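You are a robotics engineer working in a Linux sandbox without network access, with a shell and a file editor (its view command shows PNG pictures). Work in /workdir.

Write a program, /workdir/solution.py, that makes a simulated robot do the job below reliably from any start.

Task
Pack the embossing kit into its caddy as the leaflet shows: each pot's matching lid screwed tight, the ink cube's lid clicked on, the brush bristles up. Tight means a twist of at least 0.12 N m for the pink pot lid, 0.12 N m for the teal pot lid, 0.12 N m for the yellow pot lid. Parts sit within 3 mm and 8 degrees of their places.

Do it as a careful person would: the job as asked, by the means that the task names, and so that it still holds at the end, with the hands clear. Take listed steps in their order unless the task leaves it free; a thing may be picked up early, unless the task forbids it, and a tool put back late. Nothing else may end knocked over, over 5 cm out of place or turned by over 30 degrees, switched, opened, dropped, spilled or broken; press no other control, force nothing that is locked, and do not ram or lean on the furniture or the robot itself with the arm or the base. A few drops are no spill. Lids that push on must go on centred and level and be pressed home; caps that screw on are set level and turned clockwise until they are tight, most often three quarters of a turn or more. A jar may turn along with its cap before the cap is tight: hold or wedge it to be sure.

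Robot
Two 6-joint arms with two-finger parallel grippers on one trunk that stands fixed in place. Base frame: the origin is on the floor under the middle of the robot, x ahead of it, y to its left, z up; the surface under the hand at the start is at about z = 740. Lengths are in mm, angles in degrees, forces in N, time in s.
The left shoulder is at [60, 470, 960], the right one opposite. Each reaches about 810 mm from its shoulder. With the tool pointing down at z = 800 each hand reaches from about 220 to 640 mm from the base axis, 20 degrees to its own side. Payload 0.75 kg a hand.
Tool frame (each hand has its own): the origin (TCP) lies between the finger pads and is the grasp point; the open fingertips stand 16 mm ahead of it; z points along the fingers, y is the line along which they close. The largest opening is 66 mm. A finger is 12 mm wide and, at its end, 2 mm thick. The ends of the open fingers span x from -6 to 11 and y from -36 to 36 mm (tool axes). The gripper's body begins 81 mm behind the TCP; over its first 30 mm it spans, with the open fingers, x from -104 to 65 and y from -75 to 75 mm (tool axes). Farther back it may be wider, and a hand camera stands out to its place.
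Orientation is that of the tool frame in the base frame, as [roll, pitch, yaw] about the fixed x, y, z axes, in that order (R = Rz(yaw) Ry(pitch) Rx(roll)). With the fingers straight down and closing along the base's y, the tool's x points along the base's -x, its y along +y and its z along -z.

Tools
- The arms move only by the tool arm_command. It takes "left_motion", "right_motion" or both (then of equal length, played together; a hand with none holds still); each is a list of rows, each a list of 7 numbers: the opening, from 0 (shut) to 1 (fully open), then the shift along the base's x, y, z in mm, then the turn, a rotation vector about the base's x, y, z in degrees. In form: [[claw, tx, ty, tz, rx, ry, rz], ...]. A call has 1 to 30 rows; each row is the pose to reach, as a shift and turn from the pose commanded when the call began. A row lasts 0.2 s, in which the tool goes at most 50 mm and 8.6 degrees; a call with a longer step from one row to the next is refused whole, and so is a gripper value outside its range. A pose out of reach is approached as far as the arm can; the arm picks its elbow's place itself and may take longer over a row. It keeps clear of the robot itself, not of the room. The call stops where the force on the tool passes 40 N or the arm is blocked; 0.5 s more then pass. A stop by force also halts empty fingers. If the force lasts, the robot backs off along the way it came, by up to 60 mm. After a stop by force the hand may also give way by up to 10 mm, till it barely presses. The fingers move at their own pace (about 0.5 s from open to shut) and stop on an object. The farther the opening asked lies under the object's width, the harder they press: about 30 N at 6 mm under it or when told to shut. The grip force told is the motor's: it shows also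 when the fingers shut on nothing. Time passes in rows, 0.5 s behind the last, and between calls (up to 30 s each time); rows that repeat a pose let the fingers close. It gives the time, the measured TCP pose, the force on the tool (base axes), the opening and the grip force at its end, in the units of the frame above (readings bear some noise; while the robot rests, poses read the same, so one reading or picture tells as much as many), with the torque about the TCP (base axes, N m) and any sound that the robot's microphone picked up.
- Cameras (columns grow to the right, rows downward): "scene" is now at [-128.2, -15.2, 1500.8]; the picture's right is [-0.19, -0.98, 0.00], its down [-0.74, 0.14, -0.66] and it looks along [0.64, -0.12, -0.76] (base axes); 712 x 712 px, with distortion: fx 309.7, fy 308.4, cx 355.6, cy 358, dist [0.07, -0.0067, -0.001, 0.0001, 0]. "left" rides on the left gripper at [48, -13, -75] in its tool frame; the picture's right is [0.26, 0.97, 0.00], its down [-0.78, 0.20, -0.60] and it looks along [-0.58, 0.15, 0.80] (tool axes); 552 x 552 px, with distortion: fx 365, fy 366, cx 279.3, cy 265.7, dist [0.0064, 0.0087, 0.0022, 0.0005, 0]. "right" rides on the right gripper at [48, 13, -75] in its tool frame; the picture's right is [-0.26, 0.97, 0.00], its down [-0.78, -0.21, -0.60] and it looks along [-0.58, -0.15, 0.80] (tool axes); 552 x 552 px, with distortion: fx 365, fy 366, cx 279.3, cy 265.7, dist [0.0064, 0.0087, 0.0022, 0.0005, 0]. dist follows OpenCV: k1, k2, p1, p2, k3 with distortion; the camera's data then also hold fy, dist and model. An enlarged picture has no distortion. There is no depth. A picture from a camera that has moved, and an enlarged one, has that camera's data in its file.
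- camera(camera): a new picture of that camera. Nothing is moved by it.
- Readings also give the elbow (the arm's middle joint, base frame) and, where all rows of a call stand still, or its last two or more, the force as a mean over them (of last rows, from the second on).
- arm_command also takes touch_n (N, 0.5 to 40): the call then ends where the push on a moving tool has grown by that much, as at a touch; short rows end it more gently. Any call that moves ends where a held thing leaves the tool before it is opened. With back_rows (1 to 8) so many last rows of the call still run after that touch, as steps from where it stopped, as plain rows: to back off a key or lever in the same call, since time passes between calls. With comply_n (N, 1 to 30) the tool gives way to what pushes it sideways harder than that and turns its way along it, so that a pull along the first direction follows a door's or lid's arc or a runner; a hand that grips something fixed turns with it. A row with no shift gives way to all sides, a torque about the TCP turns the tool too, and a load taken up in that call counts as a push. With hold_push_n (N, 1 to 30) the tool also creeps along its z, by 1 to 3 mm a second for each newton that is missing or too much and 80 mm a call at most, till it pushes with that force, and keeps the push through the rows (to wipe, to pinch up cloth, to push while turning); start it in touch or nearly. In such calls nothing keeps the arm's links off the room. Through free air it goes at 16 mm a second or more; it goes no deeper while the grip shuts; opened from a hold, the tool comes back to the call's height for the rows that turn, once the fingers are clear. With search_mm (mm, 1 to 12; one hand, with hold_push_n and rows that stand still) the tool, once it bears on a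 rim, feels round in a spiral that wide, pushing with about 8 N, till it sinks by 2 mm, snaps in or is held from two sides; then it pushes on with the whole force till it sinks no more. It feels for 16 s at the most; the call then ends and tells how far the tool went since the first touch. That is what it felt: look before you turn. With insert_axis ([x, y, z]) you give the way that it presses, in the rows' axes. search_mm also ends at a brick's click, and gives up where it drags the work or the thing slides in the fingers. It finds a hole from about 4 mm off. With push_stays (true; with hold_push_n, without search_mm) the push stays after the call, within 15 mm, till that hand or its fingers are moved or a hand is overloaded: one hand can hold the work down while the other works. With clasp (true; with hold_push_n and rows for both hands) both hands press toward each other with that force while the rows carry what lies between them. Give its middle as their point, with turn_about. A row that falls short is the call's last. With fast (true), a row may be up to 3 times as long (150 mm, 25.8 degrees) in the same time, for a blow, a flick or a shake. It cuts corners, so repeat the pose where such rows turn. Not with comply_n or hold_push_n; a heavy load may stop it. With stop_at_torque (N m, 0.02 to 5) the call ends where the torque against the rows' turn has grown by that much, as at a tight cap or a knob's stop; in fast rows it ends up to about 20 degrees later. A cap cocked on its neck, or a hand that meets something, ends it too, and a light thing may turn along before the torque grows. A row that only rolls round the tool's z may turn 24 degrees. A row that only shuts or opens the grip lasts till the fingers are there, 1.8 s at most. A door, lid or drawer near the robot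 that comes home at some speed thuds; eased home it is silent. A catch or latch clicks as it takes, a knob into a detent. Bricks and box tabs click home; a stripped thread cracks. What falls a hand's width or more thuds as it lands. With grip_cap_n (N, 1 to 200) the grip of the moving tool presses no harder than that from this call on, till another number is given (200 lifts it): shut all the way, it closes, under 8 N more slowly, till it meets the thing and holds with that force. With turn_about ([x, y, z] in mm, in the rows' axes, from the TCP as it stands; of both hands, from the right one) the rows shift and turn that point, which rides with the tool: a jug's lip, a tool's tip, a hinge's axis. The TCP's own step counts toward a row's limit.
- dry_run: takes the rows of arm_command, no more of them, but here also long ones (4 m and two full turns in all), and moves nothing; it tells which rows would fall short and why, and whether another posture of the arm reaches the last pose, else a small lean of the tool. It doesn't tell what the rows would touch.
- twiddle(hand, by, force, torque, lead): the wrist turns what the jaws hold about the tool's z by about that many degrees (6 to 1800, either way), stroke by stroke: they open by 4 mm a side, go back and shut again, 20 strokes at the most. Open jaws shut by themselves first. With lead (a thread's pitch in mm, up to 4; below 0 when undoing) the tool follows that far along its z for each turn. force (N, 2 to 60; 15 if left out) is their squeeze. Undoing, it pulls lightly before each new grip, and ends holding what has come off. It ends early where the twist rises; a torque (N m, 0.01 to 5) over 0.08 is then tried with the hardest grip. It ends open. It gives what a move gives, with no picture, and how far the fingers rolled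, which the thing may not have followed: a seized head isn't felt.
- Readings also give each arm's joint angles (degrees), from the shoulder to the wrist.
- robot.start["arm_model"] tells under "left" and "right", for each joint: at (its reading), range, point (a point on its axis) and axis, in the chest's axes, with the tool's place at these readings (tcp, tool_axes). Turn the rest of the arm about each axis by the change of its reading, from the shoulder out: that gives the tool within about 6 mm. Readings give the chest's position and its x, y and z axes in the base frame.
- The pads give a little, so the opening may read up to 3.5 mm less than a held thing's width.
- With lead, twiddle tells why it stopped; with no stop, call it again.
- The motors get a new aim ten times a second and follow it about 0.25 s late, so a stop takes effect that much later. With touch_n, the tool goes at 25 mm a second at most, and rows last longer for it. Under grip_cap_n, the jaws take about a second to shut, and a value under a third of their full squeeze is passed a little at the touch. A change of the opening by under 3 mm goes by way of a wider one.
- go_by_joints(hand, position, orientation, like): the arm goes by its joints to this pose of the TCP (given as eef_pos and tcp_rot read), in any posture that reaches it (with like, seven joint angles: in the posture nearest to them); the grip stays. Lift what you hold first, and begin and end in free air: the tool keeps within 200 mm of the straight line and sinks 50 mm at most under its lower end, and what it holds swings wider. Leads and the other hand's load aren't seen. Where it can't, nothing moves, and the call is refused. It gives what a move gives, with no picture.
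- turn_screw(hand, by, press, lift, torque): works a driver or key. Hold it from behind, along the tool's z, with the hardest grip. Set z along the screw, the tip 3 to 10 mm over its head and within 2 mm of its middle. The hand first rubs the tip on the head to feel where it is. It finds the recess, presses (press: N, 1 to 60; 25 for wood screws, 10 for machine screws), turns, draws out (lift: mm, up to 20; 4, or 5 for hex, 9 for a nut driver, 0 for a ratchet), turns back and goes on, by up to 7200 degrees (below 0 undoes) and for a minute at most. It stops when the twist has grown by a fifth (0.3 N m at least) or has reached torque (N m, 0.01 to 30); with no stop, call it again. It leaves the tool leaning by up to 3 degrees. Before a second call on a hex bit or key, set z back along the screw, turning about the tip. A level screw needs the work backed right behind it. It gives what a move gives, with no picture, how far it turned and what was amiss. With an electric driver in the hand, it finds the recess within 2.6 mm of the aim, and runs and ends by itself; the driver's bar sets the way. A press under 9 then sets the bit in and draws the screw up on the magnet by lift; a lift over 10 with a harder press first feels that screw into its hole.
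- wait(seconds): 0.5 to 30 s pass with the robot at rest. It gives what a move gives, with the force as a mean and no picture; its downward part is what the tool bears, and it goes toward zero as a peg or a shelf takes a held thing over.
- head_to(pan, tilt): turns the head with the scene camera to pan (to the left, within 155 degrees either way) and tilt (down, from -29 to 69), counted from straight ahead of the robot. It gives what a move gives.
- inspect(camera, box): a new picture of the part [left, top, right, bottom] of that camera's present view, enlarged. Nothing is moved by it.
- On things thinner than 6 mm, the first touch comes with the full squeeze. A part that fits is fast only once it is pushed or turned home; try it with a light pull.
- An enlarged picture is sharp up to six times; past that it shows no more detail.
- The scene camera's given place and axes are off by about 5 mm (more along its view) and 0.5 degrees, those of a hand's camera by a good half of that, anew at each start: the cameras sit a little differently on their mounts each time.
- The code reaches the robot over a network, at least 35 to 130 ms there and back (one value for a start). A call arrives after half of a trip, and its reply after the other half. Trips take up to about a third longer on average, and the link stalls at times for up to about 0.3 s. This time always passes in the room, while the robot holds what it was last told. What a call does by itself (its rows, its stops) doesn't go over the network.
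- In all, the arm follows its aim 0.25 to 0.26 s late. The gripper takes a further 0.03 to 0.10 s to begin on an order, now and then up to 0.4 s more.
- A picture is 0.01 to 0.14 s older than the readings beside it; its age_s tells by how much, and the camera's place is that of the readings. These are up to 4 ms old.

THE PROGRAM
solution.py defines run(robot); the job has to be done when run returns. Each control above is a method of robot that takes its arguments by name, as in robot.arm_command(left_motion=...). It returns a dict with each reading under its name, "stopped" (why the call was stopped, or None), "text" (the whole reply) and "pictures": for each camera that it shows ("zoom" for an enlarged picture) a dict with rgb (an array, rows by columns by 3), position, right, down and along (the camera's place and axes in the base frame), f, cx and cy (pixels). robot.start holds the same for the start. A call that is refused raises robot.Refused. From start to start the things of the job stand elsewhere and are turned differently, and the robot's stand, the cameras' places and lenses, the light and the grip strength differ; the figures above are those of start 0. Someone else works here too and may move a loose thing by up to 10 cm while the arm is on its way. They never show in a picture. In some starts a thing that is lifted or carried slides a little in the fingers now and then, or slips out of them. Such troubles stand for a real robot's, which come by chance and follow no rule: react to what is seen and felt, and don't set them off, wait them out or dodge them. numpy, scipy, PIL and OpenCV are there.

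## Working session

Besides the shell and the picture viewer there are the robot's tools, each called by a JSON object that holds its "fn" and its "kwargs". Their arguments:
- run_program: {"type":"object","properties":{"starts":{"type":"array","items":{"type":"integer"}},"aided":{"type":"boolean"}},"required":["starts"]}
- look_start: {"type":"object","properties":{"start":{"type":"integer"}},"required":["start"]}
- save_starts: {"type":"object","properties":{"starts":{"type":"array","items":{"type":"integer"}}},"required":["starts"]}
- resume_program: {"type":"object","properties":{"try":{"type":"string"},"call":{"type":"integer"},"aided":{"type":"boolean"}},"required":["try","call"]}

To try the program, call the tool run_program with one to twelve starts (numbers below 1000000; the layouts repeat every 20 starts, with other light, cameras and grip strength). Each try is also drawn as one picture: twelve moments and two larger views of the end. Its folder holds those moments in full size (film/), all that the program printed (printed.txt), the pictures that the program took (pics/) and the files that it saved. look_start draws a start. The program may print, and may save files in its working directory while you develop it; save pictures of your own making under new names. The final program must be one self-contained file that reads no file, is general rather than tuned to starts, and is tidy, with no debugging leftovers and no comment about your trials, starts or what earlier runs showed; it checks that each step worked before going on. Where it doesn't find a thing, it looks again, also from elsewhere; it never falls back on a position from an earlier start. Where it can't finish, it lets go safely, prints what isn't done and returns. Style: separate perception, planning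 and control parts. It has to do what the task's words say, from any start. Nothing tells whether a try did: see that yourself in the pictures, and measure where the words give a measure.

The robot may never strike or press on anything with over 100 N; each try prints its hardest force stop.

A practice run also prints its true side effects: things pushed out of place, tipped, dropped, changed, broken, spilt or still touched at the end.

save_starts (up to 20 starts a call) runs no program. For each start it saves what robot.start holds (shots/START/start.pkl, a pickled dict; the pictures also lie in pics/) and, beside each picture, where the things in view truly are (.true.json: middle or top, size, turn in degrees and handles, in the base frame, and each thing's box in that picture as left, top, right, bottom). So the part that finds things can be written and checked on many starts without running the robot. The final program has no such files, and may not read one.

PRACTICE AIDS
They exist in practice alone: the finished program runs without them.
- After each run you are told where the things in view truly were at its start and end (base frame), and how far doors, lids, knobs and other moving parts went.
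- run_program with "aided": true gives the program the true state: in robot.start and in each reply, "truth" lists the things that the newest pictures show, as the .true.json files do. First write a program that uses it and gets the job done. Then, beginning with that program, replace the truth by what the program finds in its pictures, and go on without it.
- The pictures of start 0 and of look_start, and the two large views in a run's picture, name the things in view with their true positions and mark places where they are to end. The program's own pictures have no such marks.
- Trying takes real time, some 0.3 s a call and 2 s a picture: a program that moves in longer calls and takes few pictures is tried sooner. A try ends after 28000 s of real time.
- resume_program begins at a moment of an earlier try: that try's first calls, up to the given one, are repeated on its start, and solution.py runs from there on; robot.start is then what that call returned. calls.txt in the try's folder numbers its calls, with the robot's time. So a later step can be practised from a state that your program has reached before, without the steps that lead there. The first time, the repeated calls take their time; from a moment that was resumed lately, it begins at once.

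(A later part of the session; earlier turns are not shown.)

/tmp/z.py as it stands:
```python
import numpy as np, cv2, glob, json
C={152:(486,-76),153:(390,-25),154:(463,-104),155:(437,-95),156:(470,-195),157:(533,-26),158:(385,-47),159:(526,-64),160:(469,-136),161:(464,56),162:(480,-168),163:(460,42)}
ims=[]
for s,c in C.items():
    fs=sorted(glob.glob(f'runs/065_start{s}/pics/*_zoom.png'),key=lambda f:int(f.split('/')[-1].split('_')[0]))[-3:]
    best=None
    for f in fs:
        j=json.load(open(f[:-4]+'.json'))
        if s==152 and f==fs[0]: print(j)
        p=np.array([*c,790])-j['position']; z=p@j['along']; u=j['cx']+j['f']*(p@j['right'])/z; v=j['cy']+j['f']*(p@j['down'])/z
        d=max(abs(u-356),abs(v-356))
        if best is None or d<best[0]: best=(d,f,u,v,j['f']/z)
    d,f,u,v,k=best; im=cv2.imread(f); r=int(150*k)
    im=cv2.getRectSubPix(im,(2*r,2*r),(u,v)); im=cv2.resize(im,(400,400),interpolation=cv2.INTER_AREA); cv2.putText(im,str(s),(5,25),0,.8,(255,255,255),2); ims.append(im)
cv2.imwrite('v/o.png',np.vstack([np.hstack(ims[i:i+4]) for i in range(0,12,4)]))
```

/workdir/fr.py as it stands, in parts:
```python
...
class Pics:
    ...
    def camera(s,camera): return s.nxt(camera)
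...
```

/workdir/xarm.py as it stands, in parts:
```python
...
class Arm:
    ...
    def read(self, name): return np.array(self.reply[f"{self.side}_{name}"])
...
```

{"fn": "run_program", "kwargs": {"starts": [192,193,194,195,196,197,198,199,200,207,208,211], "aided": false}}

```text
start 192: the program ran to its end; ended at 1411 s after 846 calls; force stops 0; side effects: none; picture: runs/067_start192/film.png
truly, at the start (base frame, mm): kit caddy middle [487.0, -75.0, 760.0], turned -90.0 degrees; pink powder pot middle [338.0, 152.0, 773.0], turned 147.0 degrees; teal powder pot middle [439.0, 225.0, 773.0], turned -140.0 degrees; yellow powder pot middle [365.0, 0.0, 773.0], turned 59.0 degrees; mini ink cube middle [595.0, 245.0, 763.0], turned -109.0 degrees; dusting brush middle [470.0, -390.0, 803.0], turned 90.0 degrees; pink pot lid middle [475.0, -250.0, 755.0], turned -151.0 degrees; teal pot lid middle [380.0, -401.0, 755.0], turned -86.0 degrees; yellow pot lid middle [369.0, -147.0, 755.0], turned 154.0 degrees; ink cube lid middle [558.0, -241.0, 755.0], turned 124.0 degrees; embossing kit project board middle [455.0, -75.0, 744.0], turned -90.0 degrees; brush stand middle [470.0, -390.0, 760.0], turned -90.0 degrees; embossing kit leaflet middle [751.0, -6.0, 873.0], turned -95.0 degrees
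truly, at the end (base frame, mm): kit caddy middle [481.0, -83.0, 760.0], turned -90.0 degrees; pink powder pot middle [512.0, -14.0, 780.0], turned 55.0 degrees; teal powder pot middle [512.0, -84.0, 780.0], turned 102.0 degrees; yellow powder pot middle [512.0, -154.0, 780.0], turned -34.0 degrees; mini ink cube middle [448.0, -47.0, 770.0], turned 1.0 degrees; dusting brush middle [448.0, -153.0, 805.0], turned -171.0 degrees; pink pot lid middle [512.0, -14.0, 801.0], turned 176.0 degrees; teal pot lid middle [512.0, -84.0, 801.0], turned -84.0 degrees; yellow pot lid middle [512.0, -154.0, 801.0], turned -18.0 degrees; ink cube lid middle [448.0, -47.0, 784.0], turned 91.0 degrees; brush stand middle [468.0, -391.0, 760.0], turned -90.0 degrees
The kit is packed.

start 193: the program ran to its end; ended at 1233 s after 666 calls; force stops 0; side effects: none; picture: runs/067_start193/film.png
truly, at the start (base frame, mm): kit caddy middle [392.0, -27.0, 760.0], turned 63.0 degrees; pink powder pot middle [340.0, 238.0, 773.0], turned 127.0 degrees; teal powder pot middle [540.0, 236.0, 773.0], turned -179.0 degrees; yellow powder pot middle [556.0, 323.0, 773.0], turned 79.0 degrees; mini ink cube middle [329.0, 176.0, 763.0], turned 87.0 degrees; dusting brush middle [455.0, -346.0, 803.0], turned 90.0 degrees; pink pot lid middle [540.0, -58.0, 755.0], turned 98.0 degrees; teal pot lid middle [599.0, -297.0, 753.0], turned 22.0 degrees; yellow pot lid middle [322.0, -259.0, 755.0], turned 35.0 degrees; ink cube lid middle [450.0, -260.0, 755.0], turned -169.0 degrees; embossing kit project board middle [439.0, -32.0, 744.0], turned -90.0 degrees; brush stand middle [455.0, -346.0, 760.0], turned -90.0 degrees; embossing kit leaflet middle [757.0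, 59.0, 873.0], turned -80.0 degrees
truly, at the end (base frame, mm): kit caddy middle [391.0, -24.0, 760.0], turned 62.0 degrees; pink powder pot middle [330.0, -72.0, 780.0], turned -112.0 degrees; teal powder pot middle [363.0, -10.0, 780.0], turned 60.0 degrees; yellow powder pot middle [395.0, 53.0, 780.0], turned -66.0 degrees; mini ink cube middle [403.0, -71.0, 770.0], turned -117.0 degrees; dusting brush middle [452.0, 23.0, 805.0], turned -179.0 degrees; pink pot lid middle [330.0, -72.0, 801.0], turned -122.0 degrees; teal pot lid middle [363.0, -10.0, 801.0], turned -158.0 degrees; yellow pot lid middle [395.0, 53.0, 801.0], turned 92.0 degrees; ink cube lid middle [403.0, -71.0, 784.0], turned 152.0 degrees; brush stand middle [454.0, -346.0, 760.0], turned -90.0 degrees
The kit is packed.

start 194: the program ran to its end; ended at 1312 s after 690 calls; force stops 0; side effects: none; picture: runs/067_start194/film.png
truly, at the start (base frame, mm): kit caddy middle [472.0, -101.0, 760.0], turned 105.0 degrees; pink powder pot middle [324.0, 34.0, 773.0], turned -31.0 degrees; teal powder pot middle [509.0, 182.0, 773.0], turned 146.0 degrees; yellow powder pot middle [370.0, 306.0, 773.0], turned 113.0 degrees; mini ink cube middle [355.0, 188.0, 763.0], turned 106.0 degrees; dusting brush middle [470.0, -340.0, 803.0], turned 90.0 degrees; pink pot lid middle [324.0, -46.0, 755.0], turned -161.0 degrees; teal pot lid middle [520.0, -269.0, 755.0], turned -40.0 degrees; yellow pot lid middle [577.0, -369.0, 755.0], turned -21.0 degrees; ink cube lid middle [357.0, -348.0, 755.0], turned 169.0 degrees; embossing kit project board middle [455.0, -25.0, 744.0], turned -90.0 degrees; brush stand middle [470.0, -340.0, 760.0], turned -90.0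 degrees
truly, at the end (base frame, mm): kit caddy middle [469.0, -102.0, 760.0], turned 105.0 degrees; pink powder pot middle [457.0, -178.0, 780.0], turned -165.0 degrees; teal powder pot middle [439.0, -110.0, 780.0], turned 97.0 degrees; yellow powder pot middle [422.0, -43.0, 780.0], turned -128.0 degrees; mini ink cube middle [510.0, -129.0, 770.0], turned 105.0 degrees; dusting brush middle [483.0, -27.0, 805.0], turned -179.0 degrees; pink pot lid middle [457.0, -178.0, 801.0], turned -26.0 degrees; teal pot lid middle [439.0, -110.0, 801.0], turned 152.0 degrees; yellow pot lid middle [422.0, -43.0, 801.0], turned 113.0 degrees; ink cube lid middle [510.0, -129.0, 784.0], turned 105.0 degrees; brush stand middle [468.0, -340.0, 760.0], turned -90.0 degrees
Setback: the teal pot is not where it was
The kit is packed.

start 195: the program ran to its end; ended at 1245 s after 714 calls; force stops 0; side effects: none; picture: runs/067_start195/film.png
truly, at the start (base frame, mm): kit caddy middle [437.0, -100.0, 760.0], turned -89.0 degrees; pink powder pot middle [282.0, -87.0, 773.0], turned -56.0 degrees; teal powder pot middle [293.0, 80.0, 773.0], turned -170.0 degrees; yellow powder pot middle [464.0, 56.0, 773.0], turned 111.0 degrees; mini ink cube middle [442.0, 278.0, 759.0], turned -87.0 degrees; dusting brush middle [426.0, -415.0, 803.0], turned 91.0 degrees; pink pot lid middle [466.0, -329.0, 755.0], turned 54.0 degrees; teal pot lid middle [304.0, -326.0, 755.0], turned 146.0 degrees; yellow pot lid middle [310.0, -154.0, 755.0], turned 180.0 degrees; ink cube lid middle [316.0, -224.0, 755.0], turned 18.0 degrees; embossing kit project board middle [405.0, -101.0, 744.0], turned -89.0 degrees; brush stand middle [426.0, -415.0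, 760.0], turned -89.0 degrees; embossing kit leaflet middle [700.0, -229.0, 873.0], turned -95.0 degrees
truly, at the end (base frame, mm): kit caddy middle [432.0, -108.0, 760.0], turned -89.0 degrees; pink powder pot middle [462.0, -38.0, 780.0], turned 142.0 degrees; teal powder pot middle [463.0, -108.0, 780.0], turned 63.0 degrees; yellow powder pot middle [465.0, -178.0, 780.0], turned 62.0 degrees; mini ink cube middle [398.0, -74.0, 770.0], turned -179.0 degrees; dusting brush middle [401.0, -179.0, 805.0], turned 107.0 degrees; pink pot lid middle [462.0, -38.0, 801.0], turned -46.0 degrees; teal pot lid middle [463.0, -108.0, 801.0], turned 54.0 degrees; yellow pot lid middle [465.0, -178.0, 801.0], turned -18.0 degrees; ink cube lid middle [398.0, -74.0, 784.0], turned 91.0 degrees; brush stand middle [426.0, -416.0, 760.0], turned -89.0 degrees
The kit is packed.

start 196: the program ran to its end; ended at 1224 s after 708 calls; force stops 0; side effects: none; picture: runs/067_start196/film.png
truly, at the start (base frame, mm): kit caddy middle [469.0, -200.0, 760.0], turned 178.0 degrees; pink powder pot middle [566.0, 169.0, 773.0], turned 120.0 degrees; teal powder pot middle [306.0, -287.0, 773.0], turned 10.0 degrees; yellow powder pot middle [445.0, -6.0, 773.0], turned 88.0 degrees; mini ink cube middle [304.0, 20.0, 763.0], turned 81.0 degrees; dusting brush middle [444.0, -458.0, 803.0], turned 88.0 degrees; pink pot lid middle [535.0, -8.0, 755.0], turned -165.0 degrees; teal pot lid middle [341.0, -564.0, 746.0], turned -123.0 degrees; yellow pot lid middle [370.0, -377.0, 755.0], turned -150.0 degrees; ink cube lid middle [510.0, -365.0, 755.0], turned 27.0 degrees; brush stand middle [444.0, -458.0, 760.0], turned -92.0 degrees; embossing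 kit project board middle [438.0, -143.0, 744.0], turned -92.0 degrees
truly, at the end (base frame, mm): kit caddy middle [477.0, -189.0, 760.0], turned 177.0 degrees; pink powder pot middle [546.0, -223.0, 780.0], turned 43.0 degrees; teal powder pot middle [476.0, -219.0, 780.0], turned -93.0 degrees; yellow powder pot middle [406.0, -217.0, 780.0], turned -87.0 degrees; mini ink cube middle [515.0, -158.0, 770.0], turned -3.0 degrees; dusting brush middle [409.0, -153.0, 805.0], turned 102.0 degrees; pink pot lid middle [546.0, -223.0, 801.0], turned 71.0 degrees; teal pot lid middle [476.0, -219.0, 801.0], turned 127.0 degrees; yellow pot lid middle [406.0, -217.0, 801.0], turned 64.0 degrees; ink cube lid middle [515.0, -158.0, 784.0], turned 87.0 degrees; brush stand middle [444.0, -459.0, 760.0], turned -92.0 degrees
The kit is packed.

start 197: the program ran to its end; ended at 1425 s after 857 calls; force stops 0; side effects: none; picture: runs/067_start197/film.png
truly, at the start (base frame, mm): kit caddy middle [532.0, -28.0, 760.0], turned 91.0 degrees; pink powder pot middle [573.0, 191.0, 773.0], turned -91.0 degrees; teal powder pot middle [427.0, 59.0, 773.0], turned -79.0 degrees; yellow powder pot middle [398.0, -63.0, 773.0], turned 82.0 degrees; mini ink cube middle [430.0, 257.0, 763.0], turned 147.0 degrees; dusting brush middle [457.0, -334.0, 803.0], turned 88.0 degrees; pink pot lid middle [316.0, -222.0, 755.0], turned -45.0 degrees; teal pot lid middle [545.0, -347.0, 755.0], turned 74.0 degrees; yellow pot lid middle [521.0, -198.0, 755.0], turned -84.0 degrees; ink cube lid middle [404.0, -160.0, 755.0], turned -54.0 degrees; embossing kit project board middle [451.0, -19.0, 744.0], turned -92.0 degrees; brush stand middle [457.0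, -334.0, 760.0], turned -92.0 degrees
truly, at the end (base frame, mm): kit caddy middle [532.0, -25.0, 760.0], turned 91.0 degrees; pink powder pot middle [503.0, -95.0, 780.0], turned 138.0 degrees; teal powder pot middle [501.0, -26.0, 780.0], turned -174.0 degrees; yellow powder pot middle [499.0, 44.0, 780.0], turned -8.0 degrees; mini ink cube middle [566.0, -60.0, 770.0], turned 1.0 degrees; dusting brush middle [563.0, 46.0, 805.0], turned 170.0 degrees; pink pot lid middle [503.0, -95.0, 801.0], turned -172.0 degrees; teal pot lid middle [501.0, -26.0, 801.0], turned -127.0 degrees; yellow pot lid middle [499.0, 44.0, 801.0], turned 36.0 degrees; ink cube lid middle [566.0, -60.0, 784.0], turned 1.0 degrees; brush stand middle [457.0, -335.0, 760.0], turned -92.0 degrees
The kit is packed.

start 198: the program ran to its end; ended at 1270 s after 731 calls; force stops 0; side effects: none; picture: runs/067_start198/film.png
truly, at the start (base frame, mm): kit caddy middle [388.0, -50.0, 760.0], turned 0.0 degrees; pink powder pot middle [356.0, 166.0, 773.0], turned 2.0 degrees; teal powder pot middle [518.0, 116.0, 773.0], turned -134.0 degrees; yellow powder pot middle [544.0, 230.0, 773.0], turned -163.0 degrees; mini ink cube middle [370.0, 245.0, 763.0], turned -83.0 degrees; dusting brush middle [475.0, -333.0, 803.0], turned 91.0 degrees; pink pot lid middle [335.0, -302.0, 755.0], turned -172.0 degrees; teal pot lid middle [576.0, 10.0, 755.0], turned -44.0 degrees; yellow pot lid middle [399.0, -382.0, 755.0], turned 130.0 degrees; ink cube lid middle [331.0, -171.0, 755.0], turned 69.0 degrees; embossing kit project board middle [456.0, -19.0, 744.0], turned -89.0 degrees; brush stand middle [475.0, -333.0, 760.0], turned -89.0 degrees
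truly, at the end (base frame, mm): kit caddy middle [388.0, -50.0, 760.0], turned 0.0 degrees; pink powder pot middle [318.0, -19.0, 780.0], turned -145.0 degrees; teal powder pot middle [387.0, -18.0, 780.0], turned 89.0 degrees; yellow powder pot middle [458.0, -19.0, 780.0], turned 86.0 degrees; mini ink cube middle [352.0, -83.0, 770.0], turned 0.0 degrees; dusting brush middle [458.0, -82.0, 805.0], turned 180.0 degrees; pink pot lid middle [318.0, -19.0, 801.0], turned -2.0 degrees; teal pot lid middle [387.0, -18.0, 801.0], turned 45.0 degrees; yellow pot lid middle [458.0, -19.0, 801.0], turned 73.0 degrees; ink cube lid middle [352.0, -83.0, 785.0], turned 90.0 degrees; brush stand middle [474.0, -335.0, 760.0], turned -89.0 degrees
The kit is packed.

start 199: the program ran to its end; ended at 1709 s after 1066 calls; force stops 0; side effects: none; picture: runs/067_start199/film.png
truly, at the start (base frame, mm): kit caddy middle [527.0, -69.0, 760.0], turned -87.0 degrees; pink powder pot middle [410.0, -51.0, 773.0], turned 33.0 degrees; teal powder pot middle [435.0, 172.0, 773.0], turned -91.0 degrees; yellow powder pot middle [589.0, 118.0, 773.0], turned 114.0 degrees; mini ink cube middle [374.0, 40.0, 763.0], turned -114.0 degrees; dusting brush middle [526.0, -384.0, 803.0], turned 93.0 degrees; pink pot lid middle [388.0, -258.0, 755.0], turned 42.0 degrees; teal pot lid middle [590.0, -242.0, 755.0], turned -175.0 degrees; yellow pot lid middle [654.0, -330.0, 755.0], turned -104.0 degrees; ink cube lid middle [460.0, -249.0, 755.0], turned 102.0 degrees; brush stand middle [526.0, -384.0, 760.0], turned -87.0 degrees; embossing kit project board middle [495.0, -70.0, 744.0], turned -87.0 degrees
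truly, at the end (base frame, mm): kit caddy middle [525.0, -62.0, 760.0], turned -88.0 degrees; pink powder pot middle [552.0, 10.0, 780.0], turned -21.0 degrees; teal powder pot middle [555.0, -60.0, 780.0], turned -81.0 degrees; yellow powder pot middle [558.0, -130.0, 780.0], turned 28.0 degrees; mini ink cube middle [490.0, -28.0, 770.0], turned -88.0 degrees; dusting brush middle [494.0, -134.0, 805.0], turned 160.0 degrees; pink pot lid middle [552.0, 10.0, 801.0], turned 37.0 degrees; teal pot lid middle [555.0, -60.0, 801.0], turned 57.0 degrees; yellow pot lid middle [558.0, -130.0, 801.0], turned 88.0 degrees; ink cube lid middle [490.0, -28.0, 784.0], turned -88.0 degrees; brush stand middle [526.0, -384.0, 760.0], turned -87.0 degrees
Setback: the hand has no room at the ink cube
The kit is packed.

start 200: the program ran to its end; ended at 1219 s after 703 calls; force stops 0; side effects: none; picture: runs/067_start200/film.png
truly, at the start (base frame, mm): kit caddy middle [472.0, -134.0, 760.0], turned 99.0 degrees; pink powder pot middle [307.0, 110.0, 773.0], turned -56.0 degrees; teal powder pot middle [303.0, -217.0, 773.0], turned -38.0 degrees; yellow powder pot middle [448.0, 270.0, 760.0], turned 178.0 degrees; mini ink cube middle [299.0, -58.0, 763.0], turned -96.0 degrees; dusting brush middle [419.0, -449.0, 803.0], turned 90.0 degrees; pink pot lid middle [359.0, -332.0, 755.0], turned 106.0 degrees; teal pot lid middle [488.0, -438.0, 755.0], turned 179.0 degrees; yellow pot lid middle [495.0, 22.0, 755.0], turned -12.0 degrees; ink cube lid middle [341.0, -436.0, 755.0], turned 53.0 degrees; embossing kit project board middle [404.0, -134.0, 744.0], turned -90.0 degrees; brush stand middle [419.0, -449.0, 760.0], turned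 -90.0 degrees; embossing kit leaflet middle [704.0, -85.0, 873.0], turned -85.0 degrees
truly, at the end (base frame, mm): kit caddy middle [472.0, -136.0, 760.0], turned 100.0 degrees; pink powder pot middle [453.0, -210.0, 780.0], turned -127.0 degrees; teal powder pot middle [441.0, -141.0, 780.0], turned -152.0 degrees; yellow powder pot middle [430.0, -72.0, 780.0], turned 174.0 degrees; mini ink cube middle [511.0, -166.0, 770.0], turned -170.0 degrees; dusting brush middle [492.0, -61.0, 805.0], turned 37.0 degrees; pink pot lid middle [453.0, -210.0, 801.0], turned -51.0 degrees; teal pot lid middle [441.0, -141.0, 801.0], turned 55.0 degrees; yellow pot lid middle [430.0, -72.0, 801.0], turned -171.0 degrees; ink cube lid middle [511.0, -166.0, 784.0], turned -170.0 degrees; brush stand middle [418.0, -449.0, 760.0], turned -90.0 degrees
The kit is packed.

start 207: the program ran to its end; ended at 1111 s after 638 calls; force stops 0; side effects: none; picture: runs/067_start207/film.png
truly, at the start (base frame, mm): kit caddy middle [441.0, -21.0, 760.0], turned 153.0 degrees; pink powder pot middle [577.0, 166.0, 773.0], turned 43.0 degrees; teal powder pot middle [322.0, 183.0, 773.0], turned 145.0 degrees; yellow powder pot middle [432.0, 280.0, 773.0], turned 70.0 degrees; mini ink cube middle [619.0, 253.0, 760.0], turned -85.0 degrees; dusting brush middle [470.0, -340.0, 803.0], turned 90.0 degrees; pink pot lid middle [471.0, -269.0, 755.0], turned 163.0 degrees; teal pot lid middle [400.0, -225.0, 755.0], turned -142.0 degrees; yellow pot lid middle [587.0, -226.0, 755.0], turned -100.0 degrees; ink cube lid middle [459.0, -414.0, 746.0], turned 150.0 degrees; embossing kit project board middle [455.0, -25.0, 744.0], turned -90.0 degrees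; brush stand middle [470.0, -340.0, 760.0], turned -90.0 degrees
truly, at the end (base frame, mm): kit caddy middle [437.0, -22.0, 760.0], turned 152.0 degrees; pink powder pot middle [484.0, -83.0, 780.0], turned -6.0 degrees; teal powder pot middle [422.0, -50.0, 780.0], turned -66.0 degrees; yellow powder pot middle [361.0, -17.0, 780.0], turned -64.0 degrees; mini ink cube middle [484.0, -11.0, 770.0], turned -118.0 degrees; dusting brush middle [391.0, 40.0, 805.0], turned -162.0 degrees; pink pot lid middle [484.0, -83.0, 801.0], turned 50.0 degrees; teal pot lid middle [422.0, -50.0, 801.0], turned 39.0 degrees; yellow pot lid middle [361.0, -17.0, 801.0], turned 119.0 degrees; ink cube lid middle [484.0, -11.0, 784.0], turned 152.0 degrees; brush stand middle [467.0, -342.0, 760.0], turned -90.0 degrees
The kit is packed.

start 208: the program ran to its end; ended at 1451 s after 880 calls; force stops 0; side effects: none; picture: runs/067_start208/film.png
truly, at the start (base frame, mm): kit caddy middle [501.0, -55.0, 760.0], turned -90.0 degrees; pink powder pot middle [344.0, -38.0, 773.0], turned -126.0 degrees; teal powder pot middle [403.0, 277.0, 773.0], turned 107.0 degrees; yellow powder pot middle [558.0, 274.0, 773.0], turned 51.0 degrees; mini ink cube middle [451.0, 210.0, 763.0], turned 37.0 degrees; dusting brush middle [484.0, -369.0, 803.0], turned 90.0 degrees; pink pot lid middle [501.0, -199.0, 755.0], turned 0.0 degrees; teal pot lid middle [478.0, -287.0, 755.0], turned -179.0 degrees; yellow pot lid middle [405.0, -245.0, 755.0], turned -159.0 degrees; ink cube lid middle [581.0, -366.0, 755.0], turned 154.0 degrees; embossing kit project board middle [469.0, -54.0, 744.0], turned -90.0 degrees
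truly, at the end (base frame, mm): kit caddy middle [503.0, -51.0, 760.0], turned -90.0 degrees; pink powder pot middle [533.0, 18.0, 780.0], turned 145.0 degrees; teal powder pot middle [534.0, -52.0, 780.0], turned 110.0 degrees; yellow powder pot middle [534.0, -121.0, 780.0], turned -87.0 degrees; mini ink cube middle [471.0, -15.0, 770.0], turned 180.0 degrees; dusting brush middle [469.0, -121.0, 805.0], turned 178.0 degrees; pink pot lid middle [533.0, 18.0, 801.0], turned -161.0 degrees; teal pot lid middle [534.0, -52.0, 801.0], turned 125.0 degrees; yellow pot lid middle [534.0, -121.0, 801.0], turned 109.0 degrees; ink cube lid middle [471.0, -15.0, 784.0], turned -1.0 degrees; brush stand middle [483.0, -370.0, 760.0], turned -90.0 degrees
Setback: the pink lid is not where it was
The kit is packed.

start 211: the program ran to its end; ended at 1707 s after 1044 calls; force stops 0; side effects: none; picture: runs/067_start211/film.png
truly, at the start (base frame, mm): kit caddy middle [512.0, 22.0, 760.0], turned -90.0 degrees; pink powder pot middle [368.0, 97.0, 773.0], turned 22.0 degrees; teal powder pot middle [485.0, 169.0, 773.0], turned -90.0 degrees; yellow powder pot middle [494.0, 311.0, 773.0], turned -112.0 degrees; mini ink cube middle [402.0, 280.0, 763.0], turned 141.0 degrees; dusting brush middle [497.0, -293.0, 803.0], turned 90.0 degrees; pink pot lid middle [350.0, -92.0, 755.0], turned -33.0 degrees; teal pot lid middle [382.0, 24.0, 755.0], turned 134.0 degrees; yellow pot lid middle [413.0, -299.0, 755.0], turned 120.0 degrees; ink cube lid middle [619.0, -169.0, 755.0], turned -176.0 degrees; brush stand middle [497.0, -293.0, 760.0], turned -90.0 degrees; embossing kit project board middle [480.0, 22.0, 744.0], turned -90.0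 degrees
truly, at the end (base frame, mm): kit caddy middle [510.0, 24.0, 760.0], turned -91.0 degrees; pink powder pot middle [541.0, 94.0, 780.0], turned -7.0 degrees; teal powder pot middle [541.0, 24.0, 780.0], turned -107.0 degrees; yellow powder pot middle [540.0, -47.0, 780.0], turned 111.0 degrees; mini ink cube middle [477.0, 61.0, 770.0], turned 89.0 degrees; dusting brush middle [475.0, -45.0, 805.0], turned 177.0 degrees; pink pot lid middle [541.0, 94.0, 801.0], turned 178.0 degrees; teal pot lid middle [541.0, 24.0, 801.0], turned 54.0 degrees; yellow pot lid middle [540.0, -47.0, 801.0], turned 113.0 degrees; ink cube lid middle [477.0, 61.0, 784.0], turned -91.0 degrees; brush stand middle [494.0, -294.0, 760.0], turned -89.0 degrees
Setback: the yellow pot is not where it was
The kit is packed.
```

```bash
cd /workdir; awk 'NR>=655&&NR<=705{printf "%s %s d=%.1f %s\n",$1,$2,$2-t,$4} {t=$2}' runs/067_start198/calls.txt; echo; awk 'NR>=622&&NR<=648{printf "%s %s d=%.1f %s\n",$1,$2,$2-t,$4} {t=$2}' runs/061_start103/calls.txt
```

```text
655 1158.4 d=0.9 arm_command
656 1159.4 d=1.0 arm_command
657 1160.3 d=0.9 arm_command
658 1161.9 d=1.6 arm_command
659 1163.7 d=1.8 arm_command
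660 1163.7 d=0.0 camera
661 1167.3 d=3.6 arm_command
662 1167.3 d=0.0 camera
663 1170.2 d=2.9 arm_command
664 1170.3 d=0.1 camera
665 1171.8 d=1.5 arm_command
666 1173.0 d=1.2 arm_command
667 1174.0 d=1.0 arm_command
668 1174.9 d=0.9 arm_command
669 1176.1 d=1.2 arm_command
670 1177.1 d=1.0 arm_command
671 1178.2 d=1.1 arm_command
672 1179.2 d=1.0 arm_command
673 1180.8 d=1.6 arm_command
674 1182.3 d=1.5 arm_command
675 1183.3 d=1.0 arm_command
676 1185.1 d=1.8 arm_command
677 1191.3 d=6.2 arm_command
678 1191.3 d=0.0 inspect
679 1191.4 d=0.1 inspect
680 1191.5 d=0.1 inspect
681 1198.6 d=7.1 arm_command
682 1198.7 d=0.1 camera
683 1200.8 d=2.1 arm_command
684 1201.9 d=1.1 arm_command
685 1202.9 d=1.0 arm_command
686 1204.0 d=1.1 arm_command
687 1205.0 d=1.0 arm_command
688 1206.2 d=1.2 arm_command
689 1207.5 d=1.3 arm_command
690 1208.5 d=1.0 arm_command
691 1210.1 d=1.6 arm_command
692 1216.3 d=6.2 arm_command
693 1216.3 d=0.0 inspect
694 1216.4 d=0.1 inspect
695 1216.5 d=0.1 inspect
696 1224.2 d=7.7 arm_command
697 1224.3 d=0.1 camera
698 1226.4 d=2.1 arm_command
699 1227.4 d=1.0 arm_command
700 1228.3 d=0.9 arm_command
701 1229.3 d=1.0 arm_command
702 1230.3 d=1.0 arm_command
703 1231.2 d=0.9 arm_command
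704 1232.8 d=1.6 arm_command
705 1234.6 d=1.8 arm_command

622 1158.3 d=1.5 arm_command
623 1158.4 d=0.1 inspect
624 1158.5 d=0.1 inspect
625 1158.6 d=0.1 inspect
626 1166.1 d=7.5 arm_command
627 1167.1 d=1.0 arm_command
628 1167.2 d=0.1 camera
629 1169.4 d=2.2 arm_command
630 1170.4 d=1.0 arm_command
631 1171.4 d=1.0 arm_command
632 1172.5 d=1.1 arm_command
633 1173.7 d=1.2 arm_command
634 1174.9 d=1.2 arm_command
635 1176.1 d=1.2 arm_command
636 1177.1 d=1.0 arm_command
637 1178.2 d=1.1 arm_command
638 1179.8 d=1.6 arm_command
639 1180.8 d=1.0 arm_command
640 1182.4 d=1.6 arm_command
641 1183.5 d=1.1 arm_command
642 1185.3 d=1.8 arm_command
643 1191.9 d=6.6 arm_command
644 1193.1 d=1.2 arm_command
645 1193.2 d=0.1 inspect
646 1193.4 d=0.2 inspect
647 1193.5 d=0.1 inspect
648 1203.0 d=9.5 arm_command
```

```bash
cd /workdir && cat > solution.py <<'EOF'
import re, numpy as np
from scipy.spatial.transform import Rotation as R
def run(robot):
    r = robot.start
    print('heard at press:', re.findall('heard[^\n]*', r['text']))
    side = min(('left', 'right'), key=lambda s: r[s + '_eef_pos'][2])
    print(side, r[side + '_eef_pos'], r[side + '_tcp_rot'], r[side + '_ft_force'], r[side + '_finger_gap'])
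    p0, r0 = np.array(r[side + '_eef_pos']), R.from_euler('xyz', r[side + '_tcp_rot'], degrees=True)
    def truth(tag):
        T = {t['name']: t for c in (side, 'scene') for t in robot.camera(camera=c).get('truth', [])}
        print(tag, [(T[n]['centre'], T[n]['tilt'], T[n]['foot_top_z']) if n in T else None for n in ('ink cube lid', 'mini ink cube')],
              (np.array(r[side + '_eef_pos']) - p0).round(1), r[side + '_finger_gap'], r[side + '_ft_force'])
    def cmd(rows):
        nonlocal r
        r = robot.arm_command(**{side + '_motion': rows})
        if 'heard' in r['text'] or r['stopped']: print(re.findall('heard[^\n]*', r['text']), r['stopped'])
    def go(dz, o, n=22):
        for _ in range(n):
            e = p0 + [0, 0, dz] - r[side + '_eef_pos']
            if np.linalg.norm(e[:2]) < 1.5 and abs(e[2]) < 0.8: return
            t = (r0 * R.from_euler('xyz', r[side + '_tcp_rot'], degrees=True).inv()).as_rotvec(degrees=True)
            e = np.clip(e, -6, 6) * [.7, .7, 1]
            cmd([[o, *map(float, e), *map(float, np.clip(.7 * t, -3, 3))]] * 2)
    def grip(o): cmd([[o, 0, 0, 0, 0, 0, 0]] * 4)
    truth('pressed')
    go(8, 32 / 66); truth('above')
    grip(58 / 66); go(-8, 58 / 66); truth('round lid')
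    grip(0); truth('gripped')
    go(0, 0); truth('lifted 8')
    go(12, 0); truth('lifted 20')
    robot.wait(seconds=2); truth('waited')
EOF
python -c "import ast;ast.parse(open('solution.py').read())"
```

```text
(no output)
```

{"fn": "resume_program", "kwargs": {"try": "067_start198", "call": 689, "aided": true}}

```text
start 198: the program ran to its end; ended at 1278 s after 82 calls; force stops 0; side effects: kit pad lid is still touched; picture: runs/068_start198/film.png
truly, at the start (base frame, mm): kit caddy middle [388.0, -50.0, 760.0], turned 0.0 degrees; pink powder pot middle [356.0, 166.0, 773.0], turned 2.0 degrees; teal powder pot middle [518.0, 116.0, 773.0], turned -134.0 degrees; yellow powder pot middle [544.0, 230.0, 773.0], turned -163.0 degrees; mini ink cube middle [370.0, 245.0, 763.0], turned -83.0 degrees; dusting brush middle [475.0, -333.0, 803.0], turned 91.0 degrees; pink pot lid middle [335.0, -302.0, 755.0], turned -172.0 degrees; teal pot lid middle [576.0, 10.0, 755.0], turned -44.0 degrees; yellow pot lid middle [399.0, -382.0, 755.0], turned 130.0 degrees; ink cube lid middle [331.0, -171.0, 755.0], turned 69.0 degrees; embossing kit project board middle [456.0, -19.0, 744.0], turned -89.0 degrees; brush stand middle [475.0, -333.0, 760.0], turned -89.0 degrees
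truly, at the end (base frame, mm): kit caddy middle [387.0, -55.0, 760.0], turned 0.0 degrees; pink powder pot middle [317.0, -24.0, 780.0], turned -146.0 degrees; teal powder pot middle [387.0, -24.0, 780.0], turned 88.0 degrees; yellow powder pot middle [457.0, -24.0, 780.0], turned 86.0 degrees; mini ink cube middle [352.0, -87.0, 790.0], turned 1.0 degrees; dusting brush middle [475.0, -334.0, 803.0], turned 91.0 degrees; pink pot lid middle [317.0, -24.0, 801.0], turned -2.0 degrees; teal pot lid middle [387.0, -24.0, 801.0], turned 44.0 degrees; yellow pot lid middle [457.0, -24.0, 801.0], turned 73.0 degrees; ink cube lid middle [352.0, -87.0, 805.0], turned 91.0 degrees; embossing kit project board middle [455.0, -19.0, 744.0], turned -89.0 degrees; brush stand middle [475.0, -334.0, 760.0], turned -89.0 degrees; embossing kit leaflet middle [752.0, -52.0, 873.0], turned -94.0 degrees
heard at press: []
right [352.7, -83.5, 805.9] [179.7, -0.7, -89.7] [2.6, 3.6, 14.8] 32.2
pressed [([353.0, -83.0, 785.0], 0, [779.0, 791.0]), ([353.0, -82.0, 770.0], 0, [756.0, 785.0])] [0. 0. 0.] 32.2 [2.6, 3.6, 14.8]
above [([351.0, -85.0, 785.0], 0, [779.0, 791.0]), ([351.0, -85.0, 770.0], 0, [756.0, 785.0])] [-0.6  1.1  8.6] 32.2 [-7.3, -9.3, 2.0]
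round lid [([351.0, -85.0, 785.0], 0, [779.0, 791.0]), ([351.0, -85.0, 770.0], 0, [756.0, 785.0])] [ 0.7  1.  -8.3] 58.0 [0.0, 0.4, 3.0]
gripped [([352.0, -85.0, 785.0], 0, [779.0, 791.0]), ([352.0, -85.0, 770.0], 0, [756.0, 785.0])] [ 0.2  1.  -8.8] 40.1 [0.6, 0.5, 6.3]
lifted 8 [([352.0, -86.0, 794.0], 0, [788.0, 801.0]), ([352.0, -86.0, 780.0], 0, [765.0, 794.0])] [ 0.1 -0.2  0.5] 40.1 [-8.0, -9.2, 1.2]
lifted 20 [([352.0, -87.0, 805.0], 0, [799.0, 812.0]), ([352.0, -86.0, 791.0], 0, [776.0, 805.0])] [ 0.2 -0.1 11.3] 40.1 [-2.2, -3.3, 3.1]
waited [([352.0, -87.0, 805.0], 0, [799.0, 811.0]), ([352.0, -87.0, 790.0], 0, [775.0, 805.0])] [ 0.2 -0.1 11.3] 40.1 [-2.2, -3.3, 3.1]
```

```bash
cd /workdir && cp solution.py x/pull.py && cp old/final_067.py solution.py && cmp solution.py runs/067_start198/solution.py && echo restored
```

```text
restored
```

```bash
cd /workdir; python - <<'EOF'
import re
D={192:[(481,-83,-90),(512,-14),(512,-84),(512,-154),(448,-47,1),(448,-153)],
193:[(391,-24,62),(330,-72),(363,-10),(395,53),(403,-71,-117),(452,23)],
194:[(469,-102,105),(457,-178),(439,-110),(422,-43),(510,-129,105),(483,-27)],
195:[(432,-108,-89),(462,-38),(463,-108),(465,-178),(398,-74,-179),(401,-179)],
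196:[(477,-189,177),(546,-223),(476,-219),(406,-217),(515,-158,-3),(409,-153)],
197:[(532,-25,91),(503,-95),(501,-26),(499,44),(566,-60,1),(563,46)],
198:[(388,-50,0),(318,-19),(387,-18),(458,-19),(352,-83,0),(458,-82)],
199:[(525,-62,-88),(552,10),(555,-60),(558,-130),(490,-28,-88),(494,-134)],
200:[(472,-136,100),(453,-210),(441,-141),(430,-72),(511,-166,-170),(492,-61)],
207:[(437,-22,152),(484,-83),(422,-50),(361,-17),(484,-11,-118),(391,40)],
208:[(503,-51,-90),(533,18),(534,-52),(534,-121),(471,-15,180),(469,-121)],
211:[(510,24,-91),(541,94),(541,24),(540,-47),(477,61,89),(475,-45)]}
import numpy as np
s=open('/tmp/m.py').read(); exec(s[s.index('P=np'):])
z=open('/tmp/z.py').read(); z=re.sub(r'C=\{.*\}\n','C={k:v[0][:2] for k,v in D.items()}\n',z).replace('065_','067_'); exec(z)
EOF
for d in runs/067_start*; do cmp solution.py $d/solution.py; done; python -c "import solution; print(solution.run)"; grep -c -i -E "truth|debug|pickle|open\(" solution.py
```

```text
192 [1. 1. 1. 0. 0.] cube yaw 1 91
193 [1.1 0.8 1.6 0.4 1.2] cube yaw 1 181
194 [0.4 0.1 1.2 0.8 1.2] cube yaw 0 0
195 [0.6 0.5 1.  1.5 0.9] cube yaw 0 270
196 [0.9 1.1 0.9 0.3 0.6] cube yaw 0 180
197 [0.9 0.5 0.9 0.6 0.9] cube yaw 0 270
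198 [0.  1.4 0.  0.  1. ] cube yaw 0 0
199 [1.8 1.3 1.  1.1 1. ] cube yaw 0 0
200 [0.7 0.6 0.8 0.4 0.5] cube yaw 0 90
207 [0.8 0.8 0.6 1.3 0.3] cube yaw 0 90
208 [1.4 1.  0.  1.  1. ] cube yaw 0 270
211 [1.3 0.5 0.5 0.8 0.9] cube yaw 0 180
<function run at 0x7f72720b0e00>
0
```

View /workdir/v/o.png

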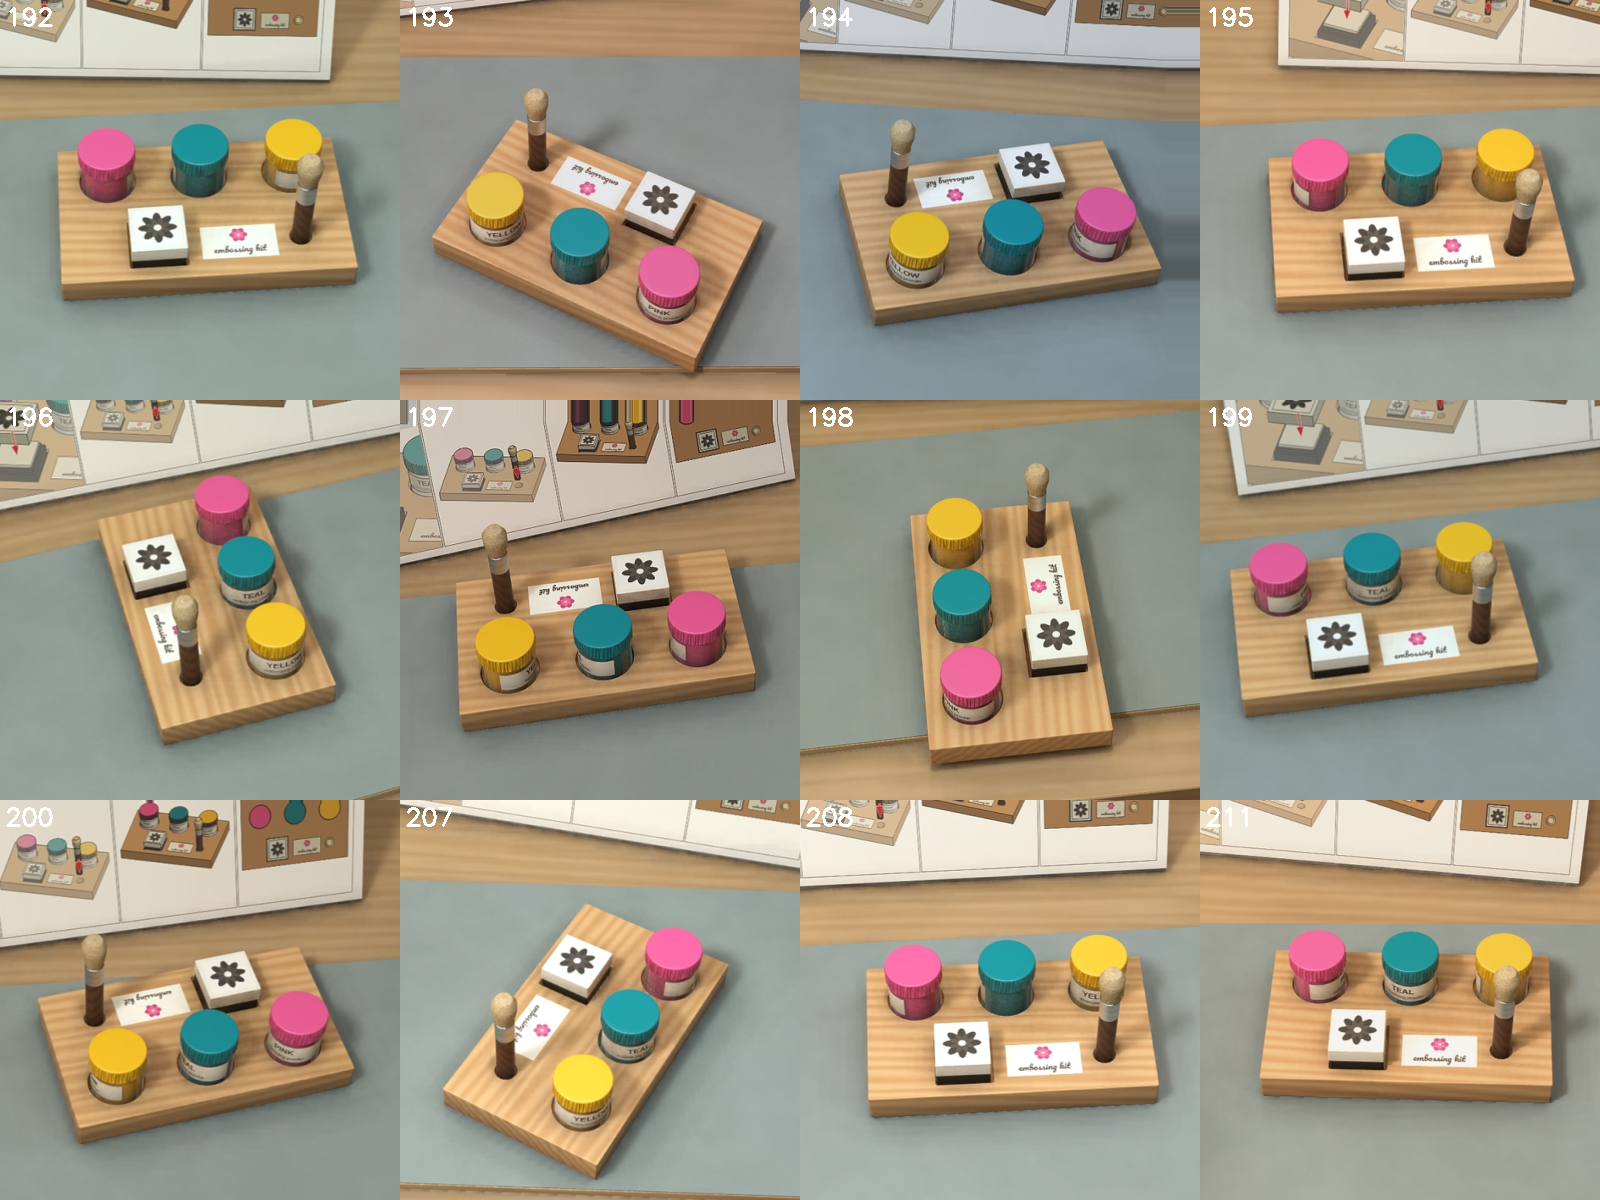

